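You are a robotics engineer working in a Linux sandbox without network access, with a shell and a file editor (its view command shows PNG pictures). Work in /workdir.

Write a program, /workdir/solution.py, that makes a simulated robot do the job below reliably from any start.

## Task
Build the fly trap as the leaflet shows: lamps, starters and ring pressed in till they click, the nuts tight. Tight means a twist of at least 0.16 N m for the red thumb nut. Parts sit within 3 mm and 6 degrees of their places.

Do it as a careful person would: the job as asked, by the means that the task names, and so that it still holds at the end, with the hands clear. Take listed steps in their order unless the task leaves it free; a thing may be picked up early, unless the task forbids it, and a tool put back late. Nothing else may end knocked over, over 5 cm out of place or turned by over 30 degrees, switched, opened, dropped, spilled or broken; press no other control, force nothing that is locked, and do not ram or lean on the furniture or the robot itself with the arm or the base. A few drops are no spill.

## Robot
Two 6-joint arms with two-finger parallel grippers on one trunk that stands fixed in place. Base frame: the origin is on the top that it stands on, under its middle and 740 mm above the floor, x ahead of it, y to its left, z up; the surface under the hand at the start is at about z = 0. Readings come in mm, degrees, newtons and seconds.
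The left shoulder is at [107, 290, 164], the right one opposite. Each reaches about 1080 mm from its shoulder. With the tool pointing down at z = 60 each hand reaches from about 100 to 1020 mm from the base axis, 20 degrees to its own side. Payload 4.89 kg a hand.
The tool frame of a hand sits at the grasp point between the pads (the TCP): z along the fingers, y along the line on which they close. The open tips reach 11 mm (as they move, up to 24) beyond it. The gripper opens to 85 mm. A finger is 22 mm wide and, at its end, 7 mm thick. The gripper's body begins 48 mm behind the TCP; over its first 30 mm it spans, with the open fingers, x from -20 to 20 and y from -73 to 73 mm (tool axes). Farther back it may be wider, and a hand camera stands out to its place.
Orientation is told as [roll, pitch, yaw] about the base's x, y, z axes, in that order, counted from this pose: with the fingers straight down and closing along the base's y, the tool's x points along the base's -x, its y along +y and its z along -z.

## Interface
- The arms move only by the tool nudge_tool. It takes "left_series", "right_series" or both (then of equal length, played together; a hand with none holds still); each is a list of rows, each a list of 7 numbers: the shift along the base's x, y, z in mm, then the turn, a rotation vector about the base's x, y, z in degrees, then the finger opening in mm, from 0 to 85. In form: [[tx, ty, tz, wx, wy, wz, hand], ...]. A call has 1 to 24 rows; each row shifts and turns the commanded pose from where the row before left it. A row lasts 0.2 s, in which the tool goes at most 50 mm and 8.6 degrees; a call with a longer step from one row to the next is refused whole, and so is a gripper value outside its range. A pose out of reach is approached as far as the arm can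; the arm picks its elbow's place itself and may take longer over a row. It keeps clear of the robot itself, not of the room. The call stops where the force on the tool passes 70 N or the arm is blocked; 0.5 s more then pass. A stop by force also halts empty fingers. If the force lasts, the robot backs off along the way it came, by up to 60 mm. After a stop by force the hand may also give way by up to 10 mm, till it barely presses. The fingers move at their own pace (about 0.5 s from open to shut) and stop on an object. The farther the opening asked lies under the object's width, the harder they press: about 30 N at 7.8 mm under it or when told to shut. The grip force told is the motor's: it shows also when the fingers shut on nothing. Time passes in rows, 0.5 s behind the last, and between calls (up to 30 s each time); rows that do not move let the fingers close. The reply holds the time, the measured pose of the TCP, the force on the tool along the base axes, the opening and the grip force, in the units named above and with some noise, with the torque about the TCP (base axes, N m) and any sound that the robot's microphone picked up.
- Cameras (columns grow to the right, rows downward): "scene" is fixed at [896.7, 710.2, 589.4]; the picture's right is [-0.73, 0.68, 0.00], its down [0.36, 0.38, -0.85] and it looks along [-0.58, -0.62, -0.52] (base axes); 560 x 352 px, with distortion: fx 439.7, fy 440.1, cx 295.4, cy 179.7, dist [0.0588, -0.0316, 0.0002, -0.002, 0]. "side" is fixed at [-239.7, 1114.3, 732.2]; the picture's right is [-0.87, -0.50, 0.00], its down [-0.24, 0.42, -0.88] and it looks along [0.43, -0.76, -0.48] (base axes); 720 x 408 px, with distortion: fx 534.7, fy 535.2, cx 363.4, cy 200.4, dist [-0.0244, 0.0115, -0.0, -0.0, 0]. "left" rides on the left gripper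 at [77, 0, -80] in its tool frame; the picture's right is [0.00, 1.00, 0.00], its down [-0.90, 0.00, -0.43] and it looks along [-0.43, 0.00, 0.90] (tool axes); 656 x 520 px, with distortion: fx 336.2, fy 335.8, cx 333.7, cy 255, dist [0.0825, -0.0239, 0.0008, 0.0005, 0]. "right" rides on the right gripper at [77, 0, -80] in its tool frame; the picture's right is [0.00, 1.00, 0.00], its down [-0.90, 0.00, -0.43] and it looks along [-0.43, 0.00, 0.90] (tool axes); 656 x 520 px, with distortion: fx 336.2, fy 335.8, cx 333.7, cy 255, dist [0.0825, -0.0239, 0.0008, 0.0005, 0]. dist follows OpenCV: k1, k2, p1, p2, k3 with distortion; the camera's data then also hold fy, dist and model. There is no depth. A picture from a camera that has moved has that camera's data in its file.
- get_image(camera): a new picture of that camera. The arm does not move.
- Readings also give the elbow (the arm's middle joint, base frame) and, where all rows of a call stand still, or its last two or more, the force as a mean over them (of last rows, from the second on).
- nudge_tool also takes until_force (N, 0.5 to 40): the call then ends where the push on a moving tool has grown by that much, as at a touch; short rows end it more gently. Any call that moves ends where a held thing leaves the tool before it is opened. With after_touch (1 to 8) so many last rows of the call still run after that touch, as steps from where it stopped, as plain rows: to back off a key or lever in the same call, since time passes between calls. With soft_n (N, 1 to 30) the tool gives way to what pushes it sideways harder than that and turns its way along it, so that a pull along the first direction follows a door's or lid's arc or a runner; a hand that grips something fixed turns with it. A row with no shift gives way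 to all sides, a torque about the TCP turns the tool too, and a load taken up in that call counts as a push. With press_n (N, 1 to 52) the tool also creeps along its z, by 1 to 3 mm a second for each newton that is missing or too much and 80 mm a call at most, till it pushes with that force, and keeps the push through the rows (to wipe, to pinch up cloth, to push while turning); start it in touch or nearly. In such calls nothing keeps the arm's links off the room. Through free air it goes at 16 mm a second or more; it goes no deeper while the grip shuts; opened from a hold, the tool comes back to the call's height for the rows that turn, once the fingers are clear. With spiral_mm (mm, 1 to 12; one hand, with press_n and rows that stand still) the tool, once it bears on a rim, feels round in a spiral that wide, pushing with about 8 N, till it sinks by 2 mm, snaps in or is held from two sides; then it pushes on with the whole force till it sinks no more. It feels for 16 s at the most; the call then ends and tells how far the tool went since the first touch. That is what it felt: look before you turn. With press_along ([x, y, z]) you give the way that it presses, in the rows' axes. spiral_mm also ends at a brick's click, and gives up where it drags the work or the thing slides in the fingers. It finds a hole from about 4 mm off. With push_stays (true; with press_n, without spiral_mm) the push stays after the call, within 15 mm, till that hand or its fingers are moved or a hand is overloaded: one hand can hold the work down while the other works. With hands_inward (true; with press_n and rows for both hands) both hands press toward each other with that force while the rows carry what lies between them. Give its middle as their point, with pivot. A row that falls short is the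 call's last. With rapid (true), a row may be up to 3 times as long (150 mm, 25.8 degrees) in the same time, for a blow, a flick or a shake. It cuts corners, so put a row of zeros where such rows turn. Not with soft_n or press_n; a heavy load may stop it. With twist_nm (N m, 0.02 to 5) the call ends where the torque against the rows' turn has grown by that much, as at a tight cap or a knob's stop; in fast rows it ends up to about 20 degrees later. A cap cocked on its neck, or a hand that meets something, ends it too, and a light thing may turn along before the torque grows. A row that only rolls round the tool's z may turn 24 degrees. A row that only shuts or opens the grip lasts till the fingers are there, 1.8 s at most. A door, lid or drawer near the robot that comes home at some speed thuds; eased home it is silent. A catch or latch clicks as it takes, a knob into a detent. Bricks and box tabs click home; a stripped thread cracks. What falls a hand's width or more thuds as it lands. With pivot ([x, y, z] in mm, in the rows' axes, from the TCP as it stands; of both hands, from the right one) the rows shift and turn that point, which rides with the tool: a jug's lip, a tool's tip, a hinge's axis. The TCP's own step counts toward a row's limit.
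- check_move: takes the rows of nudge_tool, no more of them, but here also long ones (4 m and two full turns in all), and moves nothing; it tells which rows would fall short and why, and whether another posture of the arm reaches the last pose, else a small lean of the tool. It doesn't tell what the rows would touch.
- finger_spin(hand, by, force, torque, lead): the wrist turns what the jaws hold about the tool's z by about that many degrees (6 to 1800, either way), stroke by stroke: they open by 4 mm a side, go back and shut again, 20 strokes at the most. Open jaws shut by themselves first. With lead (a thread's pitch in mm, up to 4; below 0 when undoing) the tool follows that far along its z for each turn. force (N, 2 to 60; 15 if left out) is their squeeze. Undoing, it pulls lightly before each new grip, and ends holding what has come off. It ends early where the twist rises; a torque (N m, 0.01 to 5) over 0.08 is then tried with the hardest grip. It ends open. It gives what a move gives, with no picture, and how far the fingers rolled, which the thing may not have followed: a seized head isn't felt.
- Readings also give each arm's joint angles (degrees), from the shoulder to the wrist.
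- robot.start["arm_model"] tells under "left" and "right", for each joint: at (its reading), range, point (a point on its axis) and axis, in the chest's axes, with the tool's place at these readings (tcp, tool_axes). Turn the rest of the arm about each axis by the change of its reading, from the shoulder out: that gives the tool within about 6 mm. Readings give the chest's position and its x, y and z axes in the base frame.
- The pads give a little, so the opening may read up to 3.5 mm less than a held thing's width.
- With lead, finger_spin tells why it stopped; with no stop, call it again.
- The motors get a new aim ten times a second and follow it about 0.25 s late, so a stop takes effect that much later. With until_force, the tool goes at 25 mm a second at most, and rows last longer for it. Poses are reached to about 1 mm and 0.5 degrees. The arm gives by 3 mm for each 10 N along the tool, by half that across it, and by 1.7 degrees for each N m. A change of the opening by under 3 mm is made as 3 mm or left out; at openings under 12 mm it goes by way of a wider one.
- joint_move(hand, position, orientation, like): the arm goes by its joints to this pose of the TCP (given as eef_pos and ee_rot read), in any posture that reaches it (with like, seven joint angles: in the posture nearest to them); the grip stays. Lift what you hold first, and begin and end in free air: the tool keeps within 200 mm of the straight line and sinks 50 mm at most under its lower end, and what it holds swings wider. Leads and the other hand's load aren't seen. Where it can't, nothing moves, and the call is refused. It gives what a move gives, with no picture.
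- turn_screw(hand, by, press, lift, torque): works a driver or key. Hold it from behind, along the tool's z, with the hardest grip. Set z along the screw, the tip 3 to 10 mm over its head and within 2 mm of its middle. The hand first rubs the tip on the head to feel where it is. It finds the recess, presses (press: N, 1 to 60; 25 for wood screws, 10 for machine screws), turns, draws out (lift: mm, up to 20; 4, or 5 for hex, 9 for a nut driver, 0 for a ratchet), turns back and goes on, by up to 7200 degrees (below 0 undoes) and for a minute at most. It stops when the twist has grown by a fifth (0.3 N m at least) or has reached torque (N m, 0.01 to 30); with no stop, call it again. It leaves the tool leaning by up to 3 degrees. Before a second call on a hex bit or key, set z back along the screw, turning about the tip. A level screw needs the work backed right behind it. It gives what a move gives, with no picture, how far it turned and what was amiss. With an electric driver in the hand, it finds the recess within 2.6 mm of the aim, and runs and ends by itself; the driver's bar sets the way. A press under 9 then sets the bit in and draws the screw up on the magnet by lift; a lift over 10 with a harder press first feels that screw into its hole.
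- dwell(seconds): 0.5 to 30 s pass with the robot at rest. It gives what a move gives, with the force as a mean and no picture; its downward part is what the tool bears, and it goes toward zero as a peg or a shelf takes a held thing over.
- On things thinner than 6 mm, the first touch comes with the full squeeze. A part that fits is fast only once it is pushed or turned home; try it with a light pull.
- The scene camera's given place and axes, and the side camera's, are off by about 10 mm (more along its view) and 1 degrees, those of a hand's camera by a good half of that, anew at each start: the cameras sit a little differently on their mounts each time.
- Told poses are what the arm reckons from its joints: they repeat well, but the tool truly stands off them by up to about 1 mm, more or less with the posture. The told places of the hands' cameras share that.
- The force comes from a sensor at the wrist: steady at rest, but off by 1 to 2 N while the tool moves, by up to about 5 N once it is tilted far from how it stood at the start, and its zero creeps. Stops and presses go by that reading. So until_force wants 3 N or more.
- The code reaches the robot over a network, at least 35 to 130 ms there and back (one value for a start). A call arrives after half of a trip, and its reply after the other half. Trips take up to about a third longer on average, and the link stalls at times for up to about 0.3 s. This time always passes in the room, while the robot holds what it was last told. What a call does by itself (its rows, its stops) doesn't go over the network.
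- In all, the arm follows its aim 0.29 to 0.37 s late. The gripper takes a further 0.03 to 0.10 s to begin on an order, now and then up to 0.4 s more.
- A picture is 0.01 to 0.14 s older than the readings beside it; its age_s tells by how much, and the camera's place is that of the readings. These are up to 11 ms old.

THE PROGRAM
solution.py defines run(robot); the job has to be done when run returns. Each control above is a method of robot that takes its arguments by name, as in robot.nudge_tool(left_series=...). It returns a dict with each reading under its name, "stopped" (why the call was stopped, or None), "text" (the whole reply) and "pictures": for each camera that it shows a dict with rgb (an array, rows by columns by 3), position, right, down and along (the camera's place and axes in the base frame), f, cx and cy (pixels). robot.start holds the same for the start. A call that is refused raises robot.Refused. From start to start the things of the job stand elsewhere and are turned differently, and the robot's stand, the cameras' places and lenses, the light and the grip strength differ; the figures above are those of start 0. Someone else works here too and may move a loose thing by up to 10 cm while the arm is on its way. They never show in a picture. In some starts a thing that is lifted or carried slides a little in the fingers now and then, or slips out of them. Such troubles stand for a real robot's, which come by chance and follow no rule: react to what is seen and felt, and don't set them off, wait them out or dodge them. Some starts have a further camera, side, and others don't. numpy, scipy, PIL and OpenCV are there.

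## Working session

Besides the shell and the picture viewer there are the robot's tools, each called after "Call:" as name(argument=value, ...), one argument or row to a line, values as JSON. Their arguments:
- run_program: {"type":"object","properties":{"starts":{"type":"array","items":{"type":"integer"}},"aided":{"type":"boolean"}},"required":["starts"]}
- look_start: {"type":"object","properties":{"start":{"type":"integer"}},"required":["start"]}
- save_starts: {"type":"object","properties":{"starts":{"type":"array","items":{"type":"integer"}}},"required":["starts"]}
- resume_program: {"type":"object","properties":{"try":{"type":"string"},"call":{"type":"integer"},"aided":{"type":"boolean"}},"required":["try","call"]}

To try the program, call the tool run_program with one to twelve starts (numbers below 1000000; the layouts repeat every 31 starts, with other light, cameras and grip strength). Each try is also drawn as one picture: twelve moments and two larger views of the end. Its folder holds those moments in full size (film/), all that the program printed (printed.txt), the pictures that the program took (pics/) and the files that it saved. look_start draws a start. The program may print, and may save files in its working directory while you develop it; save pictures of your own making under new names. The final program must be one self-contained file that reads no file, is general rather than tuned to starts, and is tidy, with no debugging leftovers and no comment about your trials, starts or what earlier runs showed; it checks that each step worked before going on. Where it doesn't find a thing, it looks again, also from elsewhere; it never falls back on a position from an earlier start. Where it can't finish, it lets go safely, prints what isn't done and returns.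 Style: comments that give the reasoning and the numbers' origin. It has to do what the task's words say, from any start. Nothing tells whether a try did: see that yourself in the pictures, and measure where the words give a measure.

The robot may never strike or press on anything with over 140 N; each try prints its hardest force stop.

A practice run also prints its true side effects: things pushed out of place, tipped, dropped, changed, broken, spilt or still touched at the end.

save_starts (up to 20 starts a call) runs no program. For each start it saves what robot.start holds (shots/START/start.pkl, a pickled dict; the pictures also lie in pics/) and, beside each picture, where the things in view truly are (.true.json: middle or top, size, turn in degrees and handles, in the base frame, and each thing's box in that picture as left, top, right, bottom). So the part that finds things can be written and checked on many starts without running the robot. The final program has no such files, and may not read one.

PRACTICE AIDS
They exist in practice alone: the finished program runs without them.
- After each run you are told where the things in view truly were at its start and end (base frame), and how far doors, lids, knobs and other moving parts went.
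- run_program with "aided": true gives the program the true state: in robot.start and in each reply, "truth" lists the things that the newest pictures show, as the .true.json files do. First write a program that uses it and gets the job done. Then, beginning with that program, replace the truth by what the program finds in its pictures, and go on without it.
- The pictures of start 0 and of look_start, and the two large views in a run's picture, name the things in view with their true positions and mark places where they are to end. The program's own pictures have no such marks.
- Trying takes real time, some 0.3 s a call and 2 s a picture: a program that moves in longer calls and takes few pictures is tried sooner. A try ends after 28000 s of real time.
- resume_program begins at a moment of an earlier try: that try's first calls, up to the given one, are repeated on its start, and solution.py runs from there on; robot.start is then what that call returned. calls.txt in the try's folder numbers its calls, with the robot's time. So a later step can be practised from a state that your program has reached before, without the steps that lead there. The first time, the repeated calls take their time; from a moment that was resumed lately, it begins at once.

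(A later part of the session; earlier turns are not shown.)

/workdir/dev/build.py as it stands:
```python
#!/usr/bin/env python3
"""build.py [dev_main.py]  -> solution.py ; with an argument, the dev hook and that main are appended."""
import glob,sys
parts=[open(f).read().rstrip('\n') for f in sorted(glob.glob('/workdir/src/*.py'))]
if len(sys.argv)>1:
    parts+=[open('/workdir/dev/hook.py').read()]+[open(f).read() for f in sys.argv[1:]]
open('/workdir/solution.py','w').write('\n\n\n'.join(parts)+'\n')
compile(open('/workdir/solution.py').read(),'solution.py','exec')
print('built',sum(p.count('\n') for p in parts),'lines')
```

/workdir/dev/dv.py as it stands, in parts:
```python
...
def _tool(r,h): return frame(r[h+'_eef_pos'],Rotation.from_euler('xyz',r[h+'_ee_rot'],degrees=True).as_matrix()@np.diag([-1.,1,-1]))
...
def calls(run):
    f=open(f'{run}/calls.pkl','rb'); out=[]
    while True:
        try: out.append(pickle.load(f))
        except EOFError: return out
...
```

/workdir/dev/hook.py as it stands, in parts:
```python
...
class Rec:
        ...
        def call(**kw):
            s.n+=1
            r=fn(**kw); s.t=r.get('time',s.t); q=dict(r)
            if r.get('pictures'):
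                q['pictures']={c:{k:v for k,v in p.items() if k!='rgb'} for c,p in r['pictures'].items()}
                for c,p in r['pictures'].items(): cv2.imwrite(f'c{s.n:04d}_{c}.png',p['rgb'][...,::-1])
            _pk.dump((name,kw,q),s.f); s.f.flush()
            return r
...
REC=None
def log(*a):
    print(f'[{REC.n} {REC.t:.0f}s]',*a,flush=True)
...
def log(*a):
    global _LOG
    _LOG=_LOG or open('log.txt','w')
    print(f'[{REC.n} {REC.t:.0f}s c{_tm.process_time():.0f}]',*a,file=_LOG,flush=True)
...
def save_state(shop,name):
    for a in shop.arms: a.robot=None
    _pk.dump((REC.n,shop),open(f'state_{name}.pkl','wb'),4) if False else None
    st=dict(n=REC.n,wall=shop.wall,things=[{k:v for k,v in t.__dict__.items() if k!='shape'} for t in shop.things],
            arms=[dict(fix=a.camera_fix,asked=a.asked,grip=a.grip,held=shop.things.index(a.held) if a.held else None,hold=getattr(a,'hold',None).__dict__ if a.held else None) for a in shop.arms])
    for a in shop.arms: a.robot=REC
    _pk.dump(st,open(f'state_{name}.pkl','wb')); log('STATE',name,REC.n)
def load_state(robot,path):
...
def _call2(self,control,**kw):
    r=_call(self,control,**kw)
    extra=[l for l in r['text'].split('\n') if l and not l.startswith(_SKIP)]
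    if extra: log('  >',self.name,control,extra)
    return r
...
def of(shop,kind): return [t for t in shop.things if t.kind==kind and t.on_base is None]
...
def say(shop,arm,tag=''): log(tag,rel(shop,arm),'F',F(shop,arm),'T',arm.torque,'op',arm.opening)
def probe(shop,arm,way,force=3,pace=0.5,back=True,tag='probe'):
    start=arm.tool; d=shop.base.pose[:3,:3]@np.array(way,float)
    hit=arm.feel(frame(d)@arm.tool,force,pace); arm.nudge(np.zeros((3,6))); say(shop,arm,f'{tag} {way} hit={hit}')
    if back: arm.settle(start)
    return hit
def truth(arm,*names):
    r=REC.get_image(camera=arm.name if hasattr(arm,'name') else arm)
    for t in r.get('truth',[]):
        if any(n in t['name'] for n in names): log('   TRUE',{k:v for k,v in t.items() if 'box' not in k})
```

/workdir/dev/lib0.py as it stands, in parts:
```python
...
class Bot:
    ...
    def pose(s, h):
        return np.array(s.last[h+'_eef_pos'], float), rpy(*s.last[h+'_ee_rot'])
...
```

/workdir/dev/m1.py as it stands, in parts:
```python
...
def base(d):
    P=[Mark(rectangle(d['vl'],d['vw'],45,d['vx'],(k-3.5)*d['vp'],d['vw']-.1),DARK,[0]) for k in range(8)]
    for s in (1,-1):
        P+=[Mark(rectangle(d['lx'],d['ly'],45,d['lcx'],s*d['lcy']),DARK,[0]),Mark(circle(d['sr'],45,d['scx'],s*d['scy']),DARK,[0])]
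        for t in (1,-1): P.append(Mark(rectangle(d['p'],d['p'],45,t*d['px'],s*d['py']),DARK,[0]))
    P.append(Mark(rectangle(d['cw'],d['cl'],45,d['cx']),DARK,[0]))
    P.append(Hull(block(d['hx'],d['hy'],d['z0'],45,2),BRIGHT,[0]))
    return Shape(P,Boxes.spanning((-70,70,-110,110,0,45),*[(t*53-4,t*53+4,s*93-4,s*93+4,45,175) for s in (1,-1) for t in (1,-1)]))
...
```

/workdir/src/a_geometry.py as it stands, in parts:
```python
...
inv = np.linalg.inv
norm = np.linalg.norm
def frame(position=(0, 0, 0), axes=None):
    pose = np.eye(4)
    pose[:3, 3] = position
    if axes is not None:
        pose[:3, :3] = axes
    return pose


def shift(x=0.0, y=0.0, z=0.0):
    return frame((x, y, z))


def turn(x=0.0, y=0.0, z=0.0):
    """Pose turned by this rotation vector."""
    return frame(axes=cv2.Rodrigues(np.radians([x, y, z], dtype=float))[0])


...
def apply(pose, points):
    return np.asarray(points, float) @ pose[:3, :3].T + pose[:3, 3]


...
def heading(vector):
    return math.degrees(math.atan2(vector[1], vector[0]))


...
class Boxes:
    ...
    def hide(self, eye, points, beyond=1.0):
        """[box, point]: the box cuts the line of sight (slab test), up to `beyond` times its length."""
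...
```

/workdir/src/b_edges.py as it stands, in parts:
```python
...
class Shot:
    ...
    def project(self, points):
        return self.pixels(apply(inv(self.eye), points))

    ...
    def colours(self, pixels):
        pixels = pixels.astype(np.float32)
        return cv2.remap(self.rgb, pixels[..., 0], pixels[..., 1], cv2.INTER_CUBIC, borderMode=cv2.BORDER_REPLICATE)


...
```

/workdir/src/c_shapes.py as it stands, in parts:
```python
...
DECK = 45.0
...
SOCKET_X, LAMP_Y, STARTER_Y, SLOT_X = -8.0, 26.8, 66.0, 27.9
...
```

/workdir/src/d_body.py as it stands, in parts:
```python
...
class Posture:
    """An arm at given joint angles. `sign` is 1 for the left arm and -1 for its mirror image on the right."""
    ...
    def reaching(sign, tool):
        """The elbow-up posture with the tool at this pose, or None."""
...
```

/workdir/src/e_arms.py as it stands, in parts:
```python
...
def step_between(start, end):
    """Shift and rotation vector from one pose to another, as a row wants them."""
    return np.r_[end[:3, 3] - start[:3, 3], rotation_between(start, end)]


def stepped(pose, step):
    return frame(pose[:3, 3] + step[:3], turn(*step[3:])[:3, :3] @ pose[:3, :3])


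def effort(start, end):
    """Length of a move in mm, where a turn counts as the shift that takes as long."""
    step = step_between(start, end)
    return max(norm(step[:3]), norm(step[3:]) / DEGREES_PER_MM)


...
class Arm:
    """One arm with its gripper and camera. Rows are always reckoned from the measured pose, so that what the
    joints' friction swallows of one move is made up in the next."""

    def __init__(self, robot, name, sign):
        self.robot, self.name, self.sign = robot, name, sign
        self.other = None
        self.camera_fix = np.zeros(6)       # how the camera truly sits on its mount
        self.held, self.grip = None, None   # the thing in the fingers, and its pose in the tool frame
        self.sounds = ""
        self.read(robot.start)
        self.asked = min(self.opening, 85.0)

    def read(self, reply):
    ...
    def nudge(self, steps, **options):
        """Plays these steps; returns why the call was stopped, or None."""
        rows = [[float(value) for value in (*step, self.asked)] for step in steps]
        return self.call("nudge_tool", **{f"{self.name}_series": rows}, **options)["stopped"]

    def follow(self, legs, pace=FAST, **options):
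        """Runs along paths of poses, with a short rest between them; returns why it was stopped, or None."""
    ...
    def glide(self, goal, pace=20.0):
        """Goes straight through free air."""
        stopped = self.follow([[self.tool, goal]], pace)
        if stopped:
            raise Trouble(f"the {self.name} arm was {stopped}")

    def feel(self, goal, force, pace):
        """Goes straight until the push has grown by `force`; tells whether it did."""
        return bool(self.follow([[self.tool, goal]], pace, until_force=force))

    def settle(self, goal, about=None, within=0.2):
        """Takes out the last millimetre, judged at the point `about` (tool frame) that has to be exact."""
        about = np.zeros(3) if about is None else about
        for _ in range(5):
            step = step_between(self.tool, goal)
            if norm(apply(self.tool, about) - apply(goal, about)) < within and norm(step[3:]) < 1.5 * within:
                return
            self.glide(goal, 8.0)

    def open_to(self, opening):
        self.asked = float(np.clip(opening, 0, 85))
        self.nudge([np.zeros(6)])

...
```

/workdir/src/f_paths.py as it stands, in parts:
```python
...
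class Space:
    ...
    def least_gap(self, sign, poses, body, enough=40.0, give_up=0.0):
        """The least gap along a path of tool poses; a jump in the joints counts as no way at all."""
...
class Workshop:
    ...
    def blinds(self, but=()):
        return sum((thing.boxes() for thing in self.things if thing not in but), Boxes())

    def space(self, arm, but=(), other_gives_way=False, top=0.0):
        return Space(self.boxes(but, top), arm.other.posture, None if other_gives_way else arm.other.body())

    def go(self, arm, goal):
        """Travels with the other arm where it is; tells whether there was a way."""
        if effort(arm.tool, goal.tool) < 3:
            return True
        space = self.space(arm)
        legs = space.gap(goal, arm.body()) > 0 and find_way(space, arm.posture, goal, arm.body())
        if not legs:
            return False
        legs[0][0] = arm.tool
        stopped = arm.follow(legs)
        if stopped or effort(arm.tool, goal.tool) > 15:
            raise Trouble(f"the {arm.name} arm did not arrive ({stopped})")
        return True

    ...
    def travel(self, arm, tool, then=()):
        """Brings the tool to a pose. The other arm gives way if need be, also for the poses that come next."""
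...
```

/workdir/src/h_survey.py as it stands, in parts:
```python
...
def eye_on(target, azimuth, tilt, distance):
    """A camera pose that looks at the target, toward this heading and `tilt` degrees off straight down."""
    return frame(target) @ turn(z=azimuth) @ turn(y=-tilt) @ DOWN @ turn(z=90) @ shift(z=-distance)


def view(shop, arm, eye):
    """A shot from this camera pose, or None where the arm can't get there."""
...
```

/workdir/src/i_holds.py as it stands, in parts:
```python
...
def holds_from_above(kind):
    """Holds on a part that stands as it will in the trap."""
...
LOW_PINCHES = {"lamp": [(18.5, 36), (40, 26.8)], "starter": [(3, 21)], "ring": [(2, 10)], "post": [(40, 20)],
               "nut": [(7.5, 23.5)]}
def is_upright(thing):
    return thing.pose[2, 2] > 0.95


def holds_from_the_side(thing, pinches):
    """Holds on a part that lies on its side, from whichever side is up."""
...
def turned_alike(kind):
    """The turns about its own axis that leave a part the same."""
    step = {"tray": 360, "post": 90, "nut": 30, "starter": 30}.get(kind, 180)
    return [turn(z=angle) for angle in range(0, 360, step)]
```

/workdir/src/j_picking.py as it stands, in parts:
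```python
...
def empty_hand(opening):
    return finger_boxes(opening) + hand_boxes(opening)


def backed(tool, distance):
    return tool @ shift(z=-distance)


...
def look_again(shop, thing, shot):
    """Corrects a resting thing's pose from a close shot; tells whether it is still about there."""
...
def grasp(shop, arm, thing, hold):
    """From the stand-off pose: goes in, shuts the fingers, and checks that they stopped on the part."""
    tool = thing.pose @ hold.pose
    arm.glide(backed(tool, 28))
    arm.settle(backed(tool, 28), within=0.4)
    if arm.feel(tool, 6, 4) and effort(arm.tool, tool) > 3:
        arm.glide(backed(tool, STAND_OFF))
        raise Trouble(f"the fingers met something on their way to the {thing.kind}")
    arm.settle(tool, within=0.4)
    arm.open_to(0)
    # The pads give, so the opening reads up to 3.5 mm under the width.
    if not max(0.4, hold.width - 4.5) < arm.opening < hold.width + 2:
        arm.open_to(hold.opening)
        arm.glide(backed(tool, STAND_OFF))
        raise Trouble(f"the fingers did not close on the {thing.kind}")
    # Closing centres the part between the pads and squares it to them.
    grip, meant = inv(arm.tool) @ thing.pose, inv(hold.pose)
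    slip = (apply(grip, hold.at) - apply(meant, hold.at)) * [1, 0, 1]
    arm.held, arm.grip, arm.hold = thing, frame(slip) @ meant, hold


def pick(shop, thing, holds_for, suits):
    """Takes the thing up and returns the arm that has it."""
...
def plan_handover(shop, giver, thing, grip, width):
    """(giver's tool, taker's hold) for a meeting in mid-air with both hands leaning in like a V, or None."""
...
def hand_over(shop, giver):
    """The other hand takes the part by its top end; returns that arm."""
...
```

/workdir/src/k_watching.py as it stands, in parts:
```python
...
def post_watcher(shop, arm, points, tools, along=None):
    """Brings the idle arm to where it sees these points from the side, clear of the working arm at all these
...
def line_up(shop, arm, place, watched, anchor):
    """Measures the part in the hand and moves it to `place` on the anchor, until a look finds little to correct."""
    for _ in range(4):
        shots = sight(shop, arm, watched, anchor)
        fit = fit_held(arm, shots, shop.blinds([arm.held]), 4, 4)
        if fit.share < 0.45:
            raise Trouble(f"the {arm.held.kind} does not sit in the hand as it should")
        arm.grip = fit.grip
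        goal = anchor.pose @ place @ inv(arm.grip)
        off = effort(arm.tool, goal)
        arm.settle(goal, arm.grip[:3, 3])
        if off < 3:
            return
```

```bash
cd /workdir && cat > tmp/err.py <<'E'
exec(open('dev/dv.py').read())
C=calls('runs/009_start0')
for h,sg in (('left',1),):
    cmd=_tool(C[0][2],h); last=None
    for n,(name,kw,r) in enumerate(C):
        if name!='nudge_tool': continue
        rows=kw.get(h+'_series')
        prev=cmd
        if rows is not None:
            for row in rows: prev2=cmd; cmd=stepped(cmd,np.array(row[:6]))
        elif n%1==0: continue
        m=_tool(r,h); a=Posture.reaching(sg,cmd); b=Posture.reaching(sg,m); p=Posture.reaching(sg,prev2)
        if a and b and p: print(n,len(rows),'err',step_between(cmd,m),'dj',b.joints-a.joints,'lastmove',np.round(a.joints-p.joints,1))
E
python tmp/err.py
```

```text
1 3 err [ 0.  -0.2  0.   0.  -0.1  0. ] dj [ 0.01 -0.06  0.07  0.1  -0.03  0.01] lastmove [ 0.   0.3 -2.8 -2.5  0.   0. ]
3 5 err [-0.16  0.2  -0.44 -0.09 -0.3   0.04] dj [-0.17 -0.22  0.21  0.27 -0.12 -0.2 ] lastmove [-0.1  0.2 -1.  -3.4  1.   0.2]
4 2 err [ 0.14  0.1   0.06 -0.09 -0.1   0.04] dj [-0.09 -0.03  0.01  0.05 -0.09 -0.1 ] lastmove [0. 0. 0. 0. 0. 0.]
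7 10 err [-0.22 -0.2  -0.09  0.18  0.1  -0.19] dj [ 0.11  0.15 -0.18 -0.2   0.14 -0.03] lastmove [ 1.6  1.7 -1.8  0.2 -0.6  1.5]
8 2 err [ 0.08  0.1   0.11  0.09  0.1  -0.14] dj [ 0.03  0.12 -0.16 -0.19  0.08 -0.1 ] lastmove [0. 0. 0. 0. 0. 0.]
10 6 err [ 0.24  0.11 -0.05  0.09  0.2   0.06] dj [-0.04  0.13 -0.16 -0.25 -0.03  0.01] lastmove [ 0.3  1.   0.9  2.  -0.1  0.3]
11 2 err [ 0.14  0.21  0.25 -0.    0.1   0.1 ] dj [-0.06  0.02 -0.05 -0.12 -0.06  0.02] lastmove [0. 0. 0. 0. 0. 0.]
13 6 err [ 0.5   0.83  0.55 -0.16  0.2   0.16] dj [-0.24 -0.13  0.   -0.14 -0.26 -0.04] lastmove [ 1.8 -0.9  2.1  3.2  2.6  1.5]
14 2 err [ 0.5   0.83  0.45 -0.16  0.2   0.16] dj [-0.24 -0.12  0.01 -0.12 -0.26 -0.04] lastmove [0. 0. 0. 0. 0. 0.]
16 11 err [ 0.03  0.66 -0.56 -0.    0.    0.09] dj [-0.07 -0.05  0.14  0.08 -0.    0.02] lastmove [-0.1  0.3 -0.6 -0.9  0.2 -3.2]
17 2 err [ 0.03  0.56 -0.56 -0.    0.    0.09] dj [-0.06 -0.04  0.12  0.08 -0.01  0.03] lastmove [0. 0. 0. 0. 0. 0.]
19 9 err [ 0.55  0.54 -0.3  -0.1   0.25  0.04] dj [-0.19  0.08 -0.05 -0.15 -0.16 -0.2 ] lastmove [-0.6 -0.2 -0.2 -0.8 -0.4  2.2]
20 2 err [ 0.55  0.44 -0.5  -0.1   0.25 -0.06] dj [-0.17  0.1  -0.04 -0.12 -0.14 -0.27] lastmove [0. 0. 0. 0. 0. 0.]
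22 7 err [-0.39  0.46 -0.4   0.16 -0.05 -0.12] dj [ 0.06 -0.01  0.04 -0.06  0.14 -0.05] lastmove [ 1.3  1.1 -1.2  0.8  0.4  4.2]
23 2 err [-0.19  0.66 -0.2   0.06 -0.08 -0.11] dj [ 0.02 -0.08  0.12  0.04  0.11 -0.09] lastmove [0. 0. 0. 0. 0. 0.]
25 10 err [ 0.12  0.44 -0.64  0.1   0.14  0.09] dj [-0.05  0.06 -0.02 -0.12 -0.01  0.04] lastmove [-0.3 -0.2  0.5  0.5  0.2  3. ]
26 2 err [-0.08  0.34 -0.84  0.    0.14  0.09] dj [-0.06  0.02  0.08 -0.   -0.09  0.03] lastmove [0. 0. 0. 0. 0. 0.]
28 11 err [-0.47  0.03 -0.87 -0.1  -0.01 -0.2 ] dj [-0.09 -0.11  0.2   0.07 -0.1  -0.3 ] lastmove [-2.6  0.  -1.2 -1.1  0.1 -1.7]
47 16 err [-0.16  0.47 -0.59 -0.24  0.19 -0.01] dj [-0.14  0.04  0.04 -0.11 -0.14 -0.23] lastmove [ 0.4  0.8 -0.9 -0.5  0.5 -2.6]
48 2 err [-0.16  0.37 -0.69 -0.24  0.19  0.09] dj [-0.15  0.04  0.07 -0.09 -0.18 -0.15] lastmove [0. 0. 0. 0. 0. 0.]
60 17 err [-0.33  0.77 -0.56 -0.02  0.01  0.02] dj [-0.05 -0.11  0.21  0.11 -0.01 -0.03] lastmove [ 2.6 -0.2  1.3  2.1 -0.1 -5.1]
61 16 err [ 0.6   0.61 -0.47  0.18  0.05  0.3 ] dj [-0.08  0.05 -0.03 -0.17  0.02  0.23] lastmove [0.  1.5 1.1 2.5 0.  0. ]
62 2 err [ 0.6   0.71 -0.27  0.14 -0.04  0.3 ] dj [-0.05  0.    0.01 -0.1   0.1   0.26] lastmove [0. 0. 0. 0. 0. 0.]
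64 3 err [-0.24 -0.01 -0.5  -0.07 -0.05  0.11] dj [0.03 0.03 0.09 0.21 0.01 0.14] lastmove [ 0.1  0.7  0.4  1.1  0.1 -0. ]
65 1 err [-0.38  0.16 -0.62 -0.29 -0.05 -0.09] dj [-0.   -0.05  0.29  0.53 -0.07 -0.09] lastmove [-0.1 -0.  -0.1 -0.3  0.1  0.1]
66 7 err [ 0.07  0.63 -0.25  0.13 -0.08 -0.29] dj [ 0.02 -0.    0.03 -0.06  0.12 -0.27] lastmove [0.  0.5 0.1 0.6 0.  0. ]
67 1 err [-0.18  0.51 -0.98 -0.09 -0.08  0.01] dj [0.02 0.03 0.2  0.35 0.04 0.03] lastmove [-0.  -0.   0.3  0.6 -0.2  0.2]
68 1 err [-0.43  0.28 -0.6   0.24 -0.07 -0.09] dj [ 0.11  0.09 -0.09 -0.18  0.16  0.02] lastmove [ 0.  -0.  -0.2 -0.4  0.1 -0.3]
69 1 err [-0.58 -0.15 -0.03  0.43 -0.12 -0.08] dj [ 0.2   0.12 -0.31 -0.54  0.29  0.12] lastmove [-0.1 -0.1  0.3  0.5 -0.1  0. ]
70 1 err [-0.03  0.53 -0.66 -0.01 -0.15 -0.08] dj [ 0.04  0.02  0.14  0.23  0.14 -0.04] lastmove [-0.1 -0.   0.2  0.4 -0.1 -0.1]
71 1 err [-0.08  0.2  -1.28  0.19 -0.2  -0.08] dj [ 0.12  0.17 -0.03  0.06  0.26  0.04] lastmove [ 0.2  0.1 -0.5 -0.8  0.1  0.2]
72 1 err [-0.18  0.2  -1.28  0.19 -0.2  -0.08] dj [ 0.13  0.17 -0.02  0.06  0.26  0.05] lastmove [0. 0. 0. 0. 0. 0.]
73 6 err [-0.48  0.6  -0.78  0.19 -0.2  -0.08] dj [0.14 0.06 0.04 0.01 0.26 0.06] lastmove [ 0.  -0.5 -0.3 -0.8  0.   0. ]
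74 18 err [-0.26  0.57 -0.46  0.05 -0.03 -0.22] dj [ 0.01  0.    0.09  0.07  0.05 -0.21] lastmove [0.  2.3 1.  3.3 0.  0. ]
76 2 err [-0.26  0.57 -0.56  0.15 -0.03 -0.22] dj [ 0.04  0.04  0.03 -0.03  0.11 -0.18] lastmove [0. 0. 0. 0. 0. 0.]
80 1 err [-0.08  0.7  -1.18 -0.2  -0.05 -0.32] dj [-0.09  0.03  0.32  0.54 -0.07 -0.41] lastmove [ 0.1  0.1 -0.2 -0.3  0.2  0.2]
81 1 err [ 0.2   0.33 -0.81  0.16 -0.08  0.08] dj [ 0.04  0.12 -0.01  0.04  0.15  0.12] lastmove [ 0.1  0.  -0.3 -0.6  0.2  0.2]
82 1 err [ 0.47 -0.03 -0.64  0.51 -0.01 -0.02] dj [ 0.13  0.25 -0.34 -0.5   0.31  0.11] lastmove [-0.1 -0.1  0.3  0.5 -0.2 -0.5]
83 1 err [-0.05  0.7  -0.77  0.17  0.06 -0.12] dj [-0.02  0.07  0.01 -0.09  0.05 -0.14] lastmove [-0.1 -0.1  0.3  0.5 -0.2  0. ]
84 1 err [ 0.03  0.84 -0.99 -0.18  0.14 -0.22] dj [-0.19 -0.    0.26  0.32 -0.21 -0.41] lastmove [ 0.2  0.2 -0.4 -0.4  0.3  0.2]
```

```bash
cd /workdir && python - <<'E'
import re
p='src/e_arms.py'; s=open(p).read()
s=s.replace('''    """One arm with its gripper and camera. Rows are always reckoned from the measured pose, so that what the
    joints' friction swallows of one move is made up in the next."""
''','''    """One arm with its gripper and camera. `tool` is its measured pose, and `aim` the pose that rows start from."""
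''')
s=s.replace('''        self.held, self.grip = None, None   # the thing in the fingers, and its pose in the tool frame
        self.sounds = ""
        self.read(robot.start)
        self.asked = min(self.opening, 85.0)
''','''        self.held = self.hold = None        # the thing in the fingers, and how it was taken
        self.grip = None                    # its pose in the tool frame
        self.sounds = ""
        self.read(robot.start)
        self.aim, self.asked = self.tool, self.opening
''')
s=s.replace('''        return self.call("nudge_tool", **{f"{self.name}_series": rows}, **options)["stopped"]
''','''        stopped = self.call("nudge_tool", **{f"{self.name}_series": rows}, **options)["stopped"]
        for step in steps:
            self.aim = stepped(self.aim, step)
        # The joints stick, and scatter the tool by half a millimetre about its aim. Making up for all of that
        # in the next move would double the scatter, so only a part of it is believed.
        lost = stopped or effort(self.aim, self.tool) > 5
        self.aim = stepped(self.aim, (1.0 if lost else 0.3) * step_between(self.aim, self.tool))
        return stopped
''')
s=s.replace("stopped = self.follow([[self.tool, goal]], pace)\n","stopped = self.follow([[self.aim, goal]], pace)\n")
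s=s.replace("self.follow([[self.tool, goal]], pace, until_force=force)","self.follow([[self.aim, goal]], pace, until_force=force)")
a=s.index("    def settle("); b=s.index("    def open_to(")
s=s[:a]+s[b:]
open(p,'w').write(s)
p='src/f_paths.py'; s=open(p).read()
s=s.replace("legs[0][0] = arm.tool","legs[0][0] = arm.aim")
open(p,'w').write(s)
p='src/j_picking.py'; s=open(p).read()
s=s.replace("    arm.settle(backed(tool, 28), within=0.4)\n","").replace("    arm.settle(tool, within=0.4)\n","")
open(p,'w').write(s)
p='src/k_watching.py'; s=open(p).read()
s=s.replace("        arm.settle(goal, arm.grip[:3, 3])\n","        arm.glide(goal, 8)\n")
open(p,'w').write(s)
p='dev/hook.py'; s=open(p).read()
s=s.replace("if back: arm.settle(start)","if back: arm.glide(start,4)").replace("hit=arm.feel(frame(d)@arm.tool,force,pace)","hit=arm.feel(frame(d)@arm.aim,force,pace)").replace("start=arm.tool; d=","start=arm.aim; d=")
s=s.replace("if extra: log('  >',self.name,control,extra)","extra=[l.replace(\"the force on the tool changed by as much as was asked; the commanded pose now lies on the row's line, as far along as the tool got\",'touch') for l in extra]\n    if extra and not (len(extra)==1 and extra[0].endswith('touch')): log('  >',self.name,control,extra)")
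s=s[:s.index("def truth(arm")]+'''def truth(cam,*names):
    r=REC.get_image(camera=cam.name if hasattr(cam,'name') else cam)
    for t in r.get('truth',[]):
        if any(n in t['name'] for n in names): log('   TRUE',[v for k,v in t.items() if 'box' not in k])
'''
open(p,'w').write(s)
E
cat > dev/x3.py <<'E'
def fetch(shop,thing,place):
    def fits(arm,grip,opening):
        return shop.space(arm,[thing],True).least_gap(arm.sign,[shop.base.pose@shift(z=z)@place@inv(grip) for z in (60,30,0)],empty_hand(opening),5)
    if is_upright(thing):
        arm=pick(shop,thing,lambda t:holds_from_above(t.kind),lambda a,h:True)
    else:
        arm=pick(shop,thing,lambda t:holds_from_the_side(t,LOW_PINCHES[t.kind]),lambda a,h:plan_handover(shop,a,thing,inv(h.pose),h.width))
        log('picked',arm.name,arm.opening,arm.hold.at,arm.hold.cost)
        arm=hand_over(shop,arm)
    log('has',arm.name,arm.opening)
    places=[place@t for t in turned_alike(thing.kind)]
    gaps=[fits(arm,inv(t)@arm.grip if False else arm.grip@inv(t),arm.hold.opening) for t in turned_alike(thing.kind)]
    log('gaps',np.array(gaps))
    best=max(range(len(gaps)),key=lambda k:min(gaps[k],4)-(abs(Posture.reaching(arm.sign,shop.base.pose@places[k]@inv(arm.grip)).joints[5])/100 if gaps[k]>0 else 0))
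    return arm,places[best]
def hover(shop,arm,place,rise,pts,anchor=None):
    anchor=anchor or shop.base; B=anchor.pose
    low=B@place@inv(arm.grip); high=B@shift(z=rise)@place@inv(arm.grip)
    shop.travel(arm,shift(z=12)@high,then=[low]); arm.glide(high,8)
    w=post_watcher(shop,arm,apply(B@place,pts),[high,low]); log('watched',w)
    line_up(shop,arm,shift(z=rise)@place,w,anchor); say(shop,arm,'lined')
    return w
def letgo(shop,arm):
    t=arm.held; t.on_base=inv(shop.base.pose)@t.pose
    arm.open_to(arm.hold.opening); arm.held=None; arm.glide(backed(arm.tool,50),10)
E
cat > dev/x4.py <<'E'
@guarded
def run(robot):
    shop=load_state(robot,'010_start0/state_tray_in.pkl')
    tray=[t for t in shop.things if t.kind=='tray'][0]; tray.on_base=shift(-31,0,6); tray.pose=shop.base.pose@tray.on_base
    lamp=of(shop,'lamp')[0]
    arm,place=fetch(shop,lamp,shift(SOCKET_X,LAMP_Y,DECK-9.5))
    hover(shop,arm,place,9.5+6,[(0,0,0),(0,10,20),(0,-10,20),(0,0,50)])
    truth(arm.other,'blue')
    save_state(shop,'lamp_hover')
    probe(shop,arm,(0,0,-12),4,1,False)
E
python dev/build.py dev/x3.py dev/x4.py
```

```text
built 1712 lines
```

Call:
resume_program(
  try="010_start0",
  call=158,
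  aided=true,
)

```text
start 0: the program ran to its end; ended at 282 s after 30 calls; force stops 0; side effects: ft lamp is still touched; picture: runs/011_start0/film.png
truly, at the start (base frame, mm): wide grille middle [483.0, 280.0, 59.0], turned -90.0 degrees; narrow grille middle [411.0, 341.0, 59.0], turned -90.0 degrees; wide grille middle [519.0, 280.0, 59.0], turned -90.0 degrees; narrow grille middle [411.0, 219.0, 59.0], turned -90.0 degrees; yellow trap card middle [447.0, 280.0, 59.0], turned -90.0 degrees; grooved post middle [347.0, 362.0, 72.0], turned -96.0 degrees; grooved post middle [343.0, 327.0, 72.0], turned -96.0 degrees; grooved post middle [340.0, 291.0, 72.0], turned -96.0 degrees; grooved post middle [336.0, 255.0, 72.0], turned -96.0 degrees; fly trap roof middle [438.0, -331.0, 12.0], turned -97.0 degrees; orange catch tray middle [183.0, -118.0, 10.0], turned -110.0 degrees; blue lamp middle [382.0, 473.0, 8.0], turned 118.0 degrees; lamp starter middle [241.0, 363.0, 11.0], turned -93.0 degrees; blue lamp middle [607.0, 285.0, 8.0], turned -172.0 degrees; lamp starter middle [535.0, 24.0, 11.0], turned 163.0 degrees; red thumb nut middle [229.0, -443.0, 8.0], turned -57.0 degrees
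truly, at the end (base frame, mm): wide grille middle [483.0, 280.0, 59.0], turned -90.0 degrees; narrow grille middle [411.0, 341.0, 59.0], turned -90.0 degrees; wide grille middle [519.0, 280.0, 59.0], turned -90.0 degrees; narrow grille middle [411.0, 219.0, 59.0], turned -90.0 degrees; yellow trap card middle [447.0, 280.0, 59.0], turned -90.0 degrees; grooved post middle [347.0, 362.0, 72.0], turned -96.0 degrees; grooved post middle [343.0, 327.0, 72.0], turned -96.0 degrees; grooved post middle [340.0, 291.0, 72.0], turned -96.0 degrees; grooved post middle [336.0, 255.0, 72.0], turned -96.0 degrees; fly trap roof middle [438.0, -331.0, 12.0], turned -97.0 degrees; orange catch tray middle [331.0, 0.0, 16.0], turned -90.0 degrees; blue lamp middle [367.0, 26.0, 90.0], turned -90.0 degrees; lamp starter middle [241.0, 363.0, 11.0], turned -93.0 degrees; blue lamp middle [607.0, 285.0, 8.0], turned -172.0 degrees; lamp starter middle [535.0, 24.0, 11.0], turned 163.0 degrees; red thumb nut middle [229.0, -443.0, 8.0], turned -57.0 degrees
```

```bash
cd /workdir && cut -c1-300 runs/011_start0/log.txt
```

```text
[162 232s c1]     fit_resting < look_again [162] [0.91] 294 [ 0.55 -0.57  0.13  0.01 -0.02  0.03] +- [0.19 0.11 0.31 0.15 0.15 0.11]
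[166 240s c1] picked left 35.9 [ 0.   0.  18.5] 0.0
[170 251s c1]     fit_resting < hand_over [170] [0.57] 153 [ 0.38 -1.    1.37  0.15 -0.3  -0.07] +- [0.93 0.95 0.87 0.15 0.63 0.71]
[175 259s c1] has right 11.6
[175 259s c1] gaps [5 5]
[180 274s c2] watched True
[184 276s c2]     fit_trap < sight [182] [0.97] 917 [-0.24  0.11  0.43 -0.02 -0.15 -0.02] +- [0.1  0.08 0.07 0.08 0.09 0.03]
[184 276s c2]     fit_trap < sight [184] [0.89] 870 [-0.04 -0.23  0.13  0.2   0.18  0.03] +- [0.11 0.07 0.07 0.04 0.06 0.06]
[184 276s c2]     fit_held < line_up [182, 184] [0.59 0.96] 220 [-1.    0.14  1.37  0.02 -0.    0.13] +- [0.16 0.12 0.2  0.18 0.2  0.72]
[185 278s c2] lined [  -7.59   27.28   51.5    -0.53    0.35 -179.96] F [0.6 0.1 0.3] T [-0.02  0.09  0.01] op 11.6
[186 278s c2]    TRUE ['blue lamp', [368.0, 27.0, 102.0], [36.0, 19.0, 102.0], -90.0, 1, [51.0, 153.0]]
[186 278s c2]    TRUE ['blue lamp', [607.0, 285.0, 8.0], [36.0, 19.0, 102.0], -172.0, 93, [-4.0, 20.0]]
[186 278s c2] STATE lamp_hover 186
[188 282s c2] probe (0, 0, -12) hit=False [  -7.82   26.88   39.1    -0.53    0.35 -179.96] F [0.37 0.26 0.19] T [0.01 0.09 0.02] op 11.6
```

```bash
cd /workdir && ls runs/011_start0/*.jpg && python - <<'E'
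import cv2,numpy as np
a=cv2.imread('runs/011_start0/f0170_fit_resting_170.jpg'); b=cv2.imread('runs/011_start0/f0184_fit_held_182.jpg')
cv2.imwrite('tmp/o.jpg',cv2.resize(np.hstack([a,b]),None,fx=0.66,fy=0.66,interpolation=cv2.INTER_AREA))
E
```

```text
runs/011_start0/f0162_fit_resting_162.jpg
runs/011_start0/f0170_fit_resting_170.jpg
runs/011_start0/f0184_fit_held_182.jpg
runs/011_start0/f0184_fit_trap_182.jpg
runs/011_start0/f0184_fit_trap_184.jpg
```

View /workdir/tmp/o.jpg

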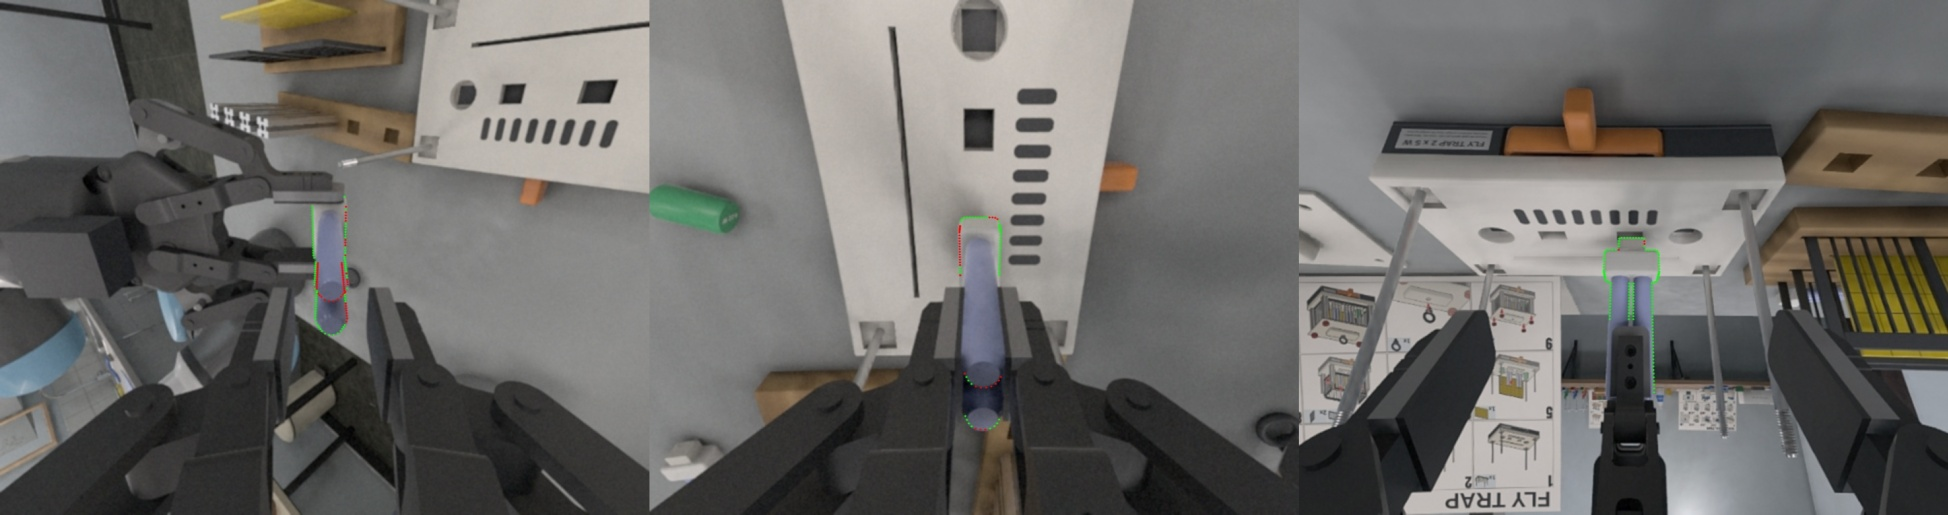

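```bash
cd /workdir && python - <<'E'
import cv2,numpy as np
a=cv2.imread('runs/011_start0/c0182_right.png'); b=cv2.imread('runs/011_start0/c0170_right.png')
z=lambda im:cv2.resize(im,(500,500),interpolation=cv2.INTER_CUBIC)
cv2.imwrite('tmp/o.jpg',np.hstack([z(a[0:160,250:410]),z(a[160:280,0:120]),z(b[50:150,430:530])]))
E
ls runs/004_start0 runs/005_start0 | head -70 | tr '\n' ' '
```

```text
runs/004_start0: base_front.pkl base_front.png base_obl.pkl base_obl.png base_obl2.pkl base_obl2.png base_top.pkl base_top.png base_top2.pkl base_top2.png calls.txt film film.png lamp.pkl lamp.png lamp2.pkl lamp2.png nut.pkl nut.png nuts.pkl nuts.png pics posts.pkl posts.png posts2.pkl posts2.png printed.txt rack.pkl rack.png rack2.pkl rack2.png rack3.pkl rack3.png ring.pkl ring.png ring2.pkl ring2.png roof.pkl roof.png roof2.pkl roof2.png solution.py starter.pkl starter.png starter2.pkl starter2.png tray.pkl tray.png tray2.pkl tray2.png  runs/005_start0: calls.txt f_0.pkl f_0.png f_20.pkl f_20.png f_40.pkl f_40.png f_60.pkl f_60.png f_85.pkl f_85.png film film.png g_0.pkl g_0.png g_20.pkl g_20.png 
```

View /workdir/tmp/o.jpg

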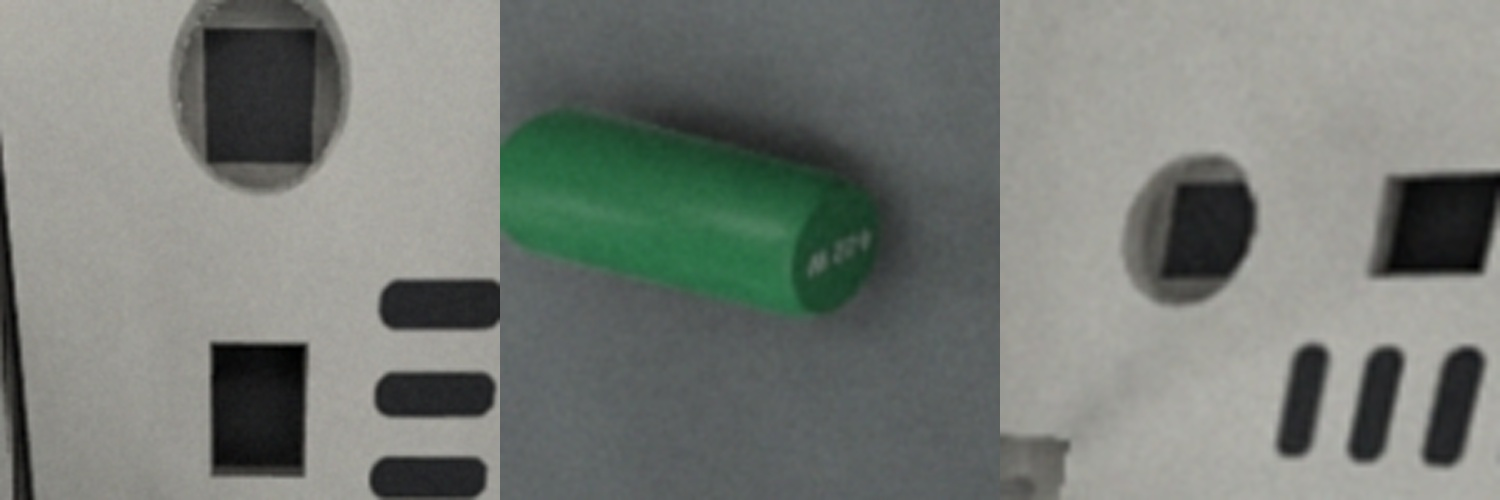

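```bash
cd /workdir && cat >> dev/x3.py <<'E'
def curve(shop,arm,n,step=1.0,limit=40):
    for k in range(n):
        arm.sounds=''; arm.nudge([np.r_[0,0,-step,0,0,0]]+[np.zeros(6)]*2); say(shop,arm,'curve')
        if arm.force[2]>limit: break
def sides(shop,arm,d=3):
    for w in ((d,0,0),(-d,0,0),(0,d,0),(0,-d,0)): probe(shop,arm,w,3,0.4)
E
cat > dev/x4.py <<'E'
@guarded
def run(robot):
    shop=load_state(robot,'011_start0/state_lamp_hover.pkl'); arm=shop.right
    probe(shop,arm,(0,0,-10),4,1,False)
    sides(shop,arm)
    probe(shop,arm,(0,0,-12),4,1,False)
    curve(shop,arm,14,1.0,32)
    truth(arm.other,'blue')
    probe(shop,arm,(0,0,9),40,3,False)
    letgo(shop,arm); truth(arm.other,'blue')
    save_state(shop,'lamp1')
    lamp=of(shop,'lamp')[0]
    arm,place=fetch(shop,lamp,shift(SOCKET_X,-LAMP_Y,DECK-9.5))
    hover(shop,arm,place,9.5+6,[(0,0,0),(0,10,20),(0,-10,20),(0,0,50)])
    truth(arm.other,'blue')
    save_state(shop,'lamp2_hover')
E
python dev/build.py dev/x3.py dev/x4.py
```

```text
built 1724 lines
```

Call:
resume_program(
  try="011_start0",
  call=186,
  aided=true,
)

```text
start 0: the program ran to its end; ended at 389 s after 65 calls; force stops 0; side effects: ft lamp is still touched; picture: runs/012_start0/film.png
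truly, at the start (base frame, mm): wide grille middle [483.0, 280.0, 59.0], turned -90.0 degrees; narrow grille middle [411.0, 341.0, 59.0], turned -90.0 degrees; wide grille middle [519.0, 280.0, 59.0], turned -90.0 degrees; narrow grille middle [411.0, 219.0, 59.0], turned -90.0 degrees; yellow trap card middle [447.0, 280.0, 59.0], turned -90.0 degrees; grooved post middle [347.0, 362.0, 72.0], turned -96.0 degrees; grooved post middle [343.0, 327.0, 72.0], turned -96.0 degrees; grooved post middle [340.0, 291.0, 72.0], turned -96.0 degrees; grooved post middle [336.0, 255.0, 72.0], turned -96.0 degrees; fly trap roof middle [438.0, -331.0, 12.0], turned -97.0 degrees; orange catch tray middle [183.0, -118.0, 10.0], turned -110.0 degrees; blue lamp middle [382.0, 473.0, 8.0], turned 118.0 degrees; lamp starter middle [241.0, 363.0, 11.0], turned -93.0 degrees; blue lamp middle [607.0, 285.0, 8.0], turned -172.0 degrees; lamp starter middle [535.0, 24.0, 11.0], turned 163.0 degrees; red thumb nut middle [229.0, -443.0, 8.0], turned -57.0 degrees
truly, at the end (base frame, mm): wide grille middle [483.0, 280.0, 59.0], turned -90.0 degrees; narrow grille middle [411.0, 341.0, 59.0], turned -90.0 degrees; wide grille middle [519.0, 280.0, 59.0], turned -90.0 degrees; narrow grille middle [411.0, 219.0, 59.0], turned -90.0 degrees; yellow trap card middle [447.0, 280.0, 59.0], turned -90.0 degrees; grooved post middle [347.0, 362.0, 72.0], turned -96.0 degrees; grooved post middle [343.0, 327.0, 72.0], turned -96.0 degrees; grooved post middle [340.0, 291.0, 72.0], turned -96.0 degrees; grooved post middle [336.0, 255.0, 72.0], turned -96.0 degrees; fly trap roof middle [438.0, -331.0, 12.0], turned -97.0 degrees; orange catch tray middle [331.0, 0.0, 16.0], turned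 -90.0 degrees; blue lamp middle [367.0, 27.0, 86.0], turned -90.0 degrees; lamp starter middle [241.0, 363.0, 11.0], turned -93.0 degrees; blue lamp middle [368.0, -27.0, 102.0], turned -90.0 degrees; lamp starter middle [535.0, 24.0, 11.0], turned 163.0 degrees; red thumb nut middle [229.0, -443.0, 8.0], turned -57.0 degrees
```

```bash
cd /workdir && cut -c1-250 runs/012_start0/log.txt
```

```text
[188 282s c0] probe (0, 0, -10) hit=True [  -7.61   27.08   42.2    -0.53    0.35 -179.96] F [ 0.5  -0.11 -0.11] T [-0.05  0.1   0.02] op 11.6
[190 285s c0] probe (3, 0, 0) hit=True [ -7.46  27.08  41.89   0.06  -0.35 179.94] F [-1.29 -0.2   0.06] T [-0.07  0.21  0.  ] op 11.6
[193 290s c0] probe (-3, 0, 0) hit=False [ -8.41  27.48  42.5   -0.72  -0.35 179.94] F [2.07 0.15 0.07] T [0.01 0.06 0.02] op 11.6
[196 294s c0] probe (0, 3, 0) hit=True [ -8.11  27.13  41.3    0.53  -0.19 179.94] F [ 0.22 -1.26 -0.21] T [-0.28  0.09  0.  ] op 11.6
[199 299s c0] probe (0, -3, 0) hit=True [ -7.36  25.93  43.     0.06  -1.13 179.94] F [ 0.22  1.07 -0.13] T [ 0.04  0.12 -0.01] op 11.6
[202 303s c0] probe (0, 0, -12) hit=True [ -7.67  26.98  36.59   0.06  -0.03 179.94] F [0.12 0.23 0.87] T [-0.01  0.08  0.01] op 11.6
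[203 305s c0] curve [ -7.57  26.98  36.49   0.06  -0.03 179.94] F [0.03 0.2  2.73] T [-0.06  0.03  0.02] op 11.6
[204 306s c0] curve [ -7.57  26.93  36.49   0.06   0.12 179.94] F [-0.31 -0.02  5.3 ] T [-0.09  0.09  0.01] op 11.6
[205 307s c0] curve [ -7.57  27.03  36.39   0.06   0.12 179.94] F [-0.69 -0.31  7.72] T [-0.11  0.15  0.01] op 11.6
[206 309s c0] curve [ -7.47  27.13  36.39   0.06   0.12 179.94] F [-1.1  -0.75 10.23] T [-0.16  0.17  0.  ] op 11.6
[207 310s c0] curve [ -7.47  27.23  36.29   0.06   0.12 179.94] F [-1.46 -1.18 12.57] T [-0.16  0.18 -0.01] op 11.6
[208 311s c0] curve [ -7.52  27.08  36.29   0.22   0.28 179.84] F [-1.8  -1.6  15.07] T [-0.17  0.21 -0.02] op 11.6
[209 313s c0] curve [ -7.42  27.18  36.19  -0.1   -0.03 179.94] F [-1.28 -1.03 16.78] T [-0.15  0.14 -0.01] op 11.6
[210 314s c0]   > right nudge_tool ['heard: snap']
[210 314s c0] curve [ -7.88  27.33  35.39   0.06   0.12 179.84] F [-3.17 -1.59 17.86] T [-0.2   0.22 -0.02] op 11.6
[211 315s c0] curve [ -7.88  27.33  35.39   0.06   0.12 179.84] F [-3.59 -1.87 17.78] T [-0.25  0.15 -0.07] op 11.6
[212 317s c0] curve [ -7.88  27.48  35.29   0.06  -0.03 179.84] F [-6.08 -1.75 22.11] T [-0.23  0.24 -0.04] op 11.6
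[213 318s c0] curve [ -8.03  27.48  35.29   0.22  -0.03 179.84] F [-6.7  -2.27 24.66] T [-0.19  0.21 -0.03] op 11.6
[214 319s c0] curve [ -7.88  27.63  35.29   0.06  -0.19 179.84] F [-7.22 -2.88 26.89] T [-0.21  0.27 -0.04] op 11.6
[215 321s c0] curve [ -7.88  27.63  35.29   0.06  -0.19 179.84] F [-7.36 -3.03 27.23] T [-0.18  0.24 -0.04] op 11.6
[216 322s c0] curve [ -7.88  27.78  35.2    0.06  -0.35 179.84] F [-7.91 -3.73 29.67] T [-0.14  0.27 -0.04] op 11.6
[217 322s c1]    TRUE ['blue lamp', [367.0, 27.0, 86.0], [36.0, 19.0, 102.0], -90.0, 0, [35.0, 137.0]]
[217 322s c1]    TRUE ['blue lamp', [607.0, 285.0, 8.0], [36.0, 19.0, 102.0], -172.0, 93, [-4.0, 20.0]]
[219 325s c1] probe (0, 0, 9) hit=False [ -8.03  27.78  35.2    0.22  -0.35 179.94] F [-3.96  0.21 10.21] T [-0.01  0.16 -0.01] op 11.6
[222 328s c1]    TRUE ['blue lamp', [367.0, 27.0, 86.0], [36.0, 19.0, 102.0], -90.0, 0, [35.0, 137.0]]
[222 328s c1]    TRUE ['blue lamp', [607.0, 285.0, 8.0], [36.0, 19.0, 102.0], -172.0, 93, [-4.0, 20.0]]
[222 328s c1] STATE lamp1 222
[226 340s c1]     fit_resting < look_again [226] [0.91] 289 [ 0.36 -0.32  0.2   0.01 -0.    0.02] +- [0.05 0.12 0.24 0.15 0.15 0.1 ]
[230 347s c1] picked left 35.9 [ 0.   0.  18.5] 0.0
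[236 364s c1]     fit_resting < hand_over [236] [0.56] 152 [ 0.2  -1.29  1.36 -0.01 -0.19 -0.23] +- [1.12 1.17 1.03 0.15 0.64 0.72]
[241 372s c1] has right 11.6
[241 372s c1] gaps [5 5]
[245 385s c2] watched True
[249 388s c2]     fit_trap < sight [247] [0.99] 668 [ 0.01  0.08 -0.15  0.04 -0.09  0.02] +- [0.08 0.05 0.09 0.06 0.07 0.03]
[249 388s c2]     fit_trap < sight [249] [0.92] 773 [ 0.33 -0.05  0.21  0.13  0.25 -0.06] +- [0.11 0.07 0.07 0.04 0.06 0.06]
[249 388s c2]     fit_held < line_up [247, 249] [0.51 0.94] 222 [-0.52  0.36  1.67  0.18 -0.03 -0.09] +- [0.17 0.2  0.21 0.27 0.22 0.79]
[250 389s c2] lined [  -7.22  -27.48   51.19    0.38   -0.16 -179.96] F [ 0.3  0.2 -0.3] T [-0.02  0.04  0.01] op 11.6
[251 389s c2]    TRUE ['blue lamp', [367.0, 27.0, 86.0], [36.0, 19.0, 102.0], -90.0, 0, [35.0, 137.0]]
[251 389s c2]    TRUE ['blue lamp', [368.0, -27.0, 102.0], [36.0, 19.0, 102.0], -90.0, 0, [51.0, 153.0]]
[251 389s c2] STATE lamp2_hover 251
```

```bash
cd /workdir && cat >> dev/x3.py <<'E'
def whiteness(shot,pose,z):
    g=np.mgrid[-8:8.1:0.4,-8:8.1:0.4].reshape(2,-1).T; g=g[norm(g,axis=1)<8]
    c=shot.colours(shot.project(apply(pose,np.c_[g,np.full(len(g),z)]))[None])[0]
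    r=c[:,0]/np.maximum(c[:,1],0.02)
    return np.percentile(r,[5,50,90,97]),np.median(c,0)
def spiral(shop,arm,press,mm,**kw):
    r=arm.call('nudge_tool',**{arm.name+'_series':[[0,0,0,0,0,0,arm.asked]]*2},press_n=press,spiral_mm=mm,**kw); arm.aim=arm.tool; say(shop,arm,'spiral')
E
cat > dev/x4.py <<'E'
@guarded
def run(robot):
    shop=load_state(robot,'012_start0/state_lamp2_hover.pkl'); arm=shop.right
    arm.glide(shift(1.2,1.6,0)@arm.aim,4)
    probe(shop,arm,(0,0,-12),5,1,False)
    spiral(shop,arm,10,3)
    truth(arm.other,'blue')
    probe(shop,arm,(0,0,-16),28,1,False)
    truth(arm.other,'blue')
    letgo(shop,arm); truth(arm.other,'blue')
    save_state(shop,'lamp2')
    for st in of(shop,'starter'):
        res={}
        for z,out in ((36,1),(0,-1)):
            n=st.pose[:3,2]*out; c=apply(st.pose,(0,0,z))
            for a,t,d in itertools.product((0,25,-25),(55,42),(190,)):
                eye=eye_on(c,heading(-n)+a,t,d)
                if shop.blinds([st]).hide(eye[:3,3],c[None]).any(): continue
                s=view(shop,shop.left,eye) or view(shop,shop.right,eye)
                if s:
                    look_again(shop,st,s); w=whiteness(s,st.pose,z); log('end',z,s.n,w); res[z]=w[0][3]-w[0][1]; break
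        if res.get(0,0.15)>res.get(36,0.15): st.pose=st.pose@shift(z=36)@turn(y=180)
        truth(s.arm,'starter')
    save_state(shop,'labels')
    st=of(shop,'starter')[0]
    arm,place=fetch(shop,st,shift(SOCKET_X,STARTER_Y,DECK-8))
    hover(shop,arm,place,8+6,[(0,0,0),(0,10,10),(0,-10,10)])
    truth(arm.other,'starter')
    save_state(shop,'starter_hover')
    probe(shop,arm,(0,0,-11),4,1,False)
    sides(shop,arm)
    probe(shop,arm,(0,0,-16),4,1,False)
    curve(shop,arm,10,1.0,32)
    letgo(shop,arm); truth(arm.other,'starter')
    save_state(shop,'starter1')
E
python dev/build.py dev/x3.py dev/x4.py
```

```text
built 1750 lines
```

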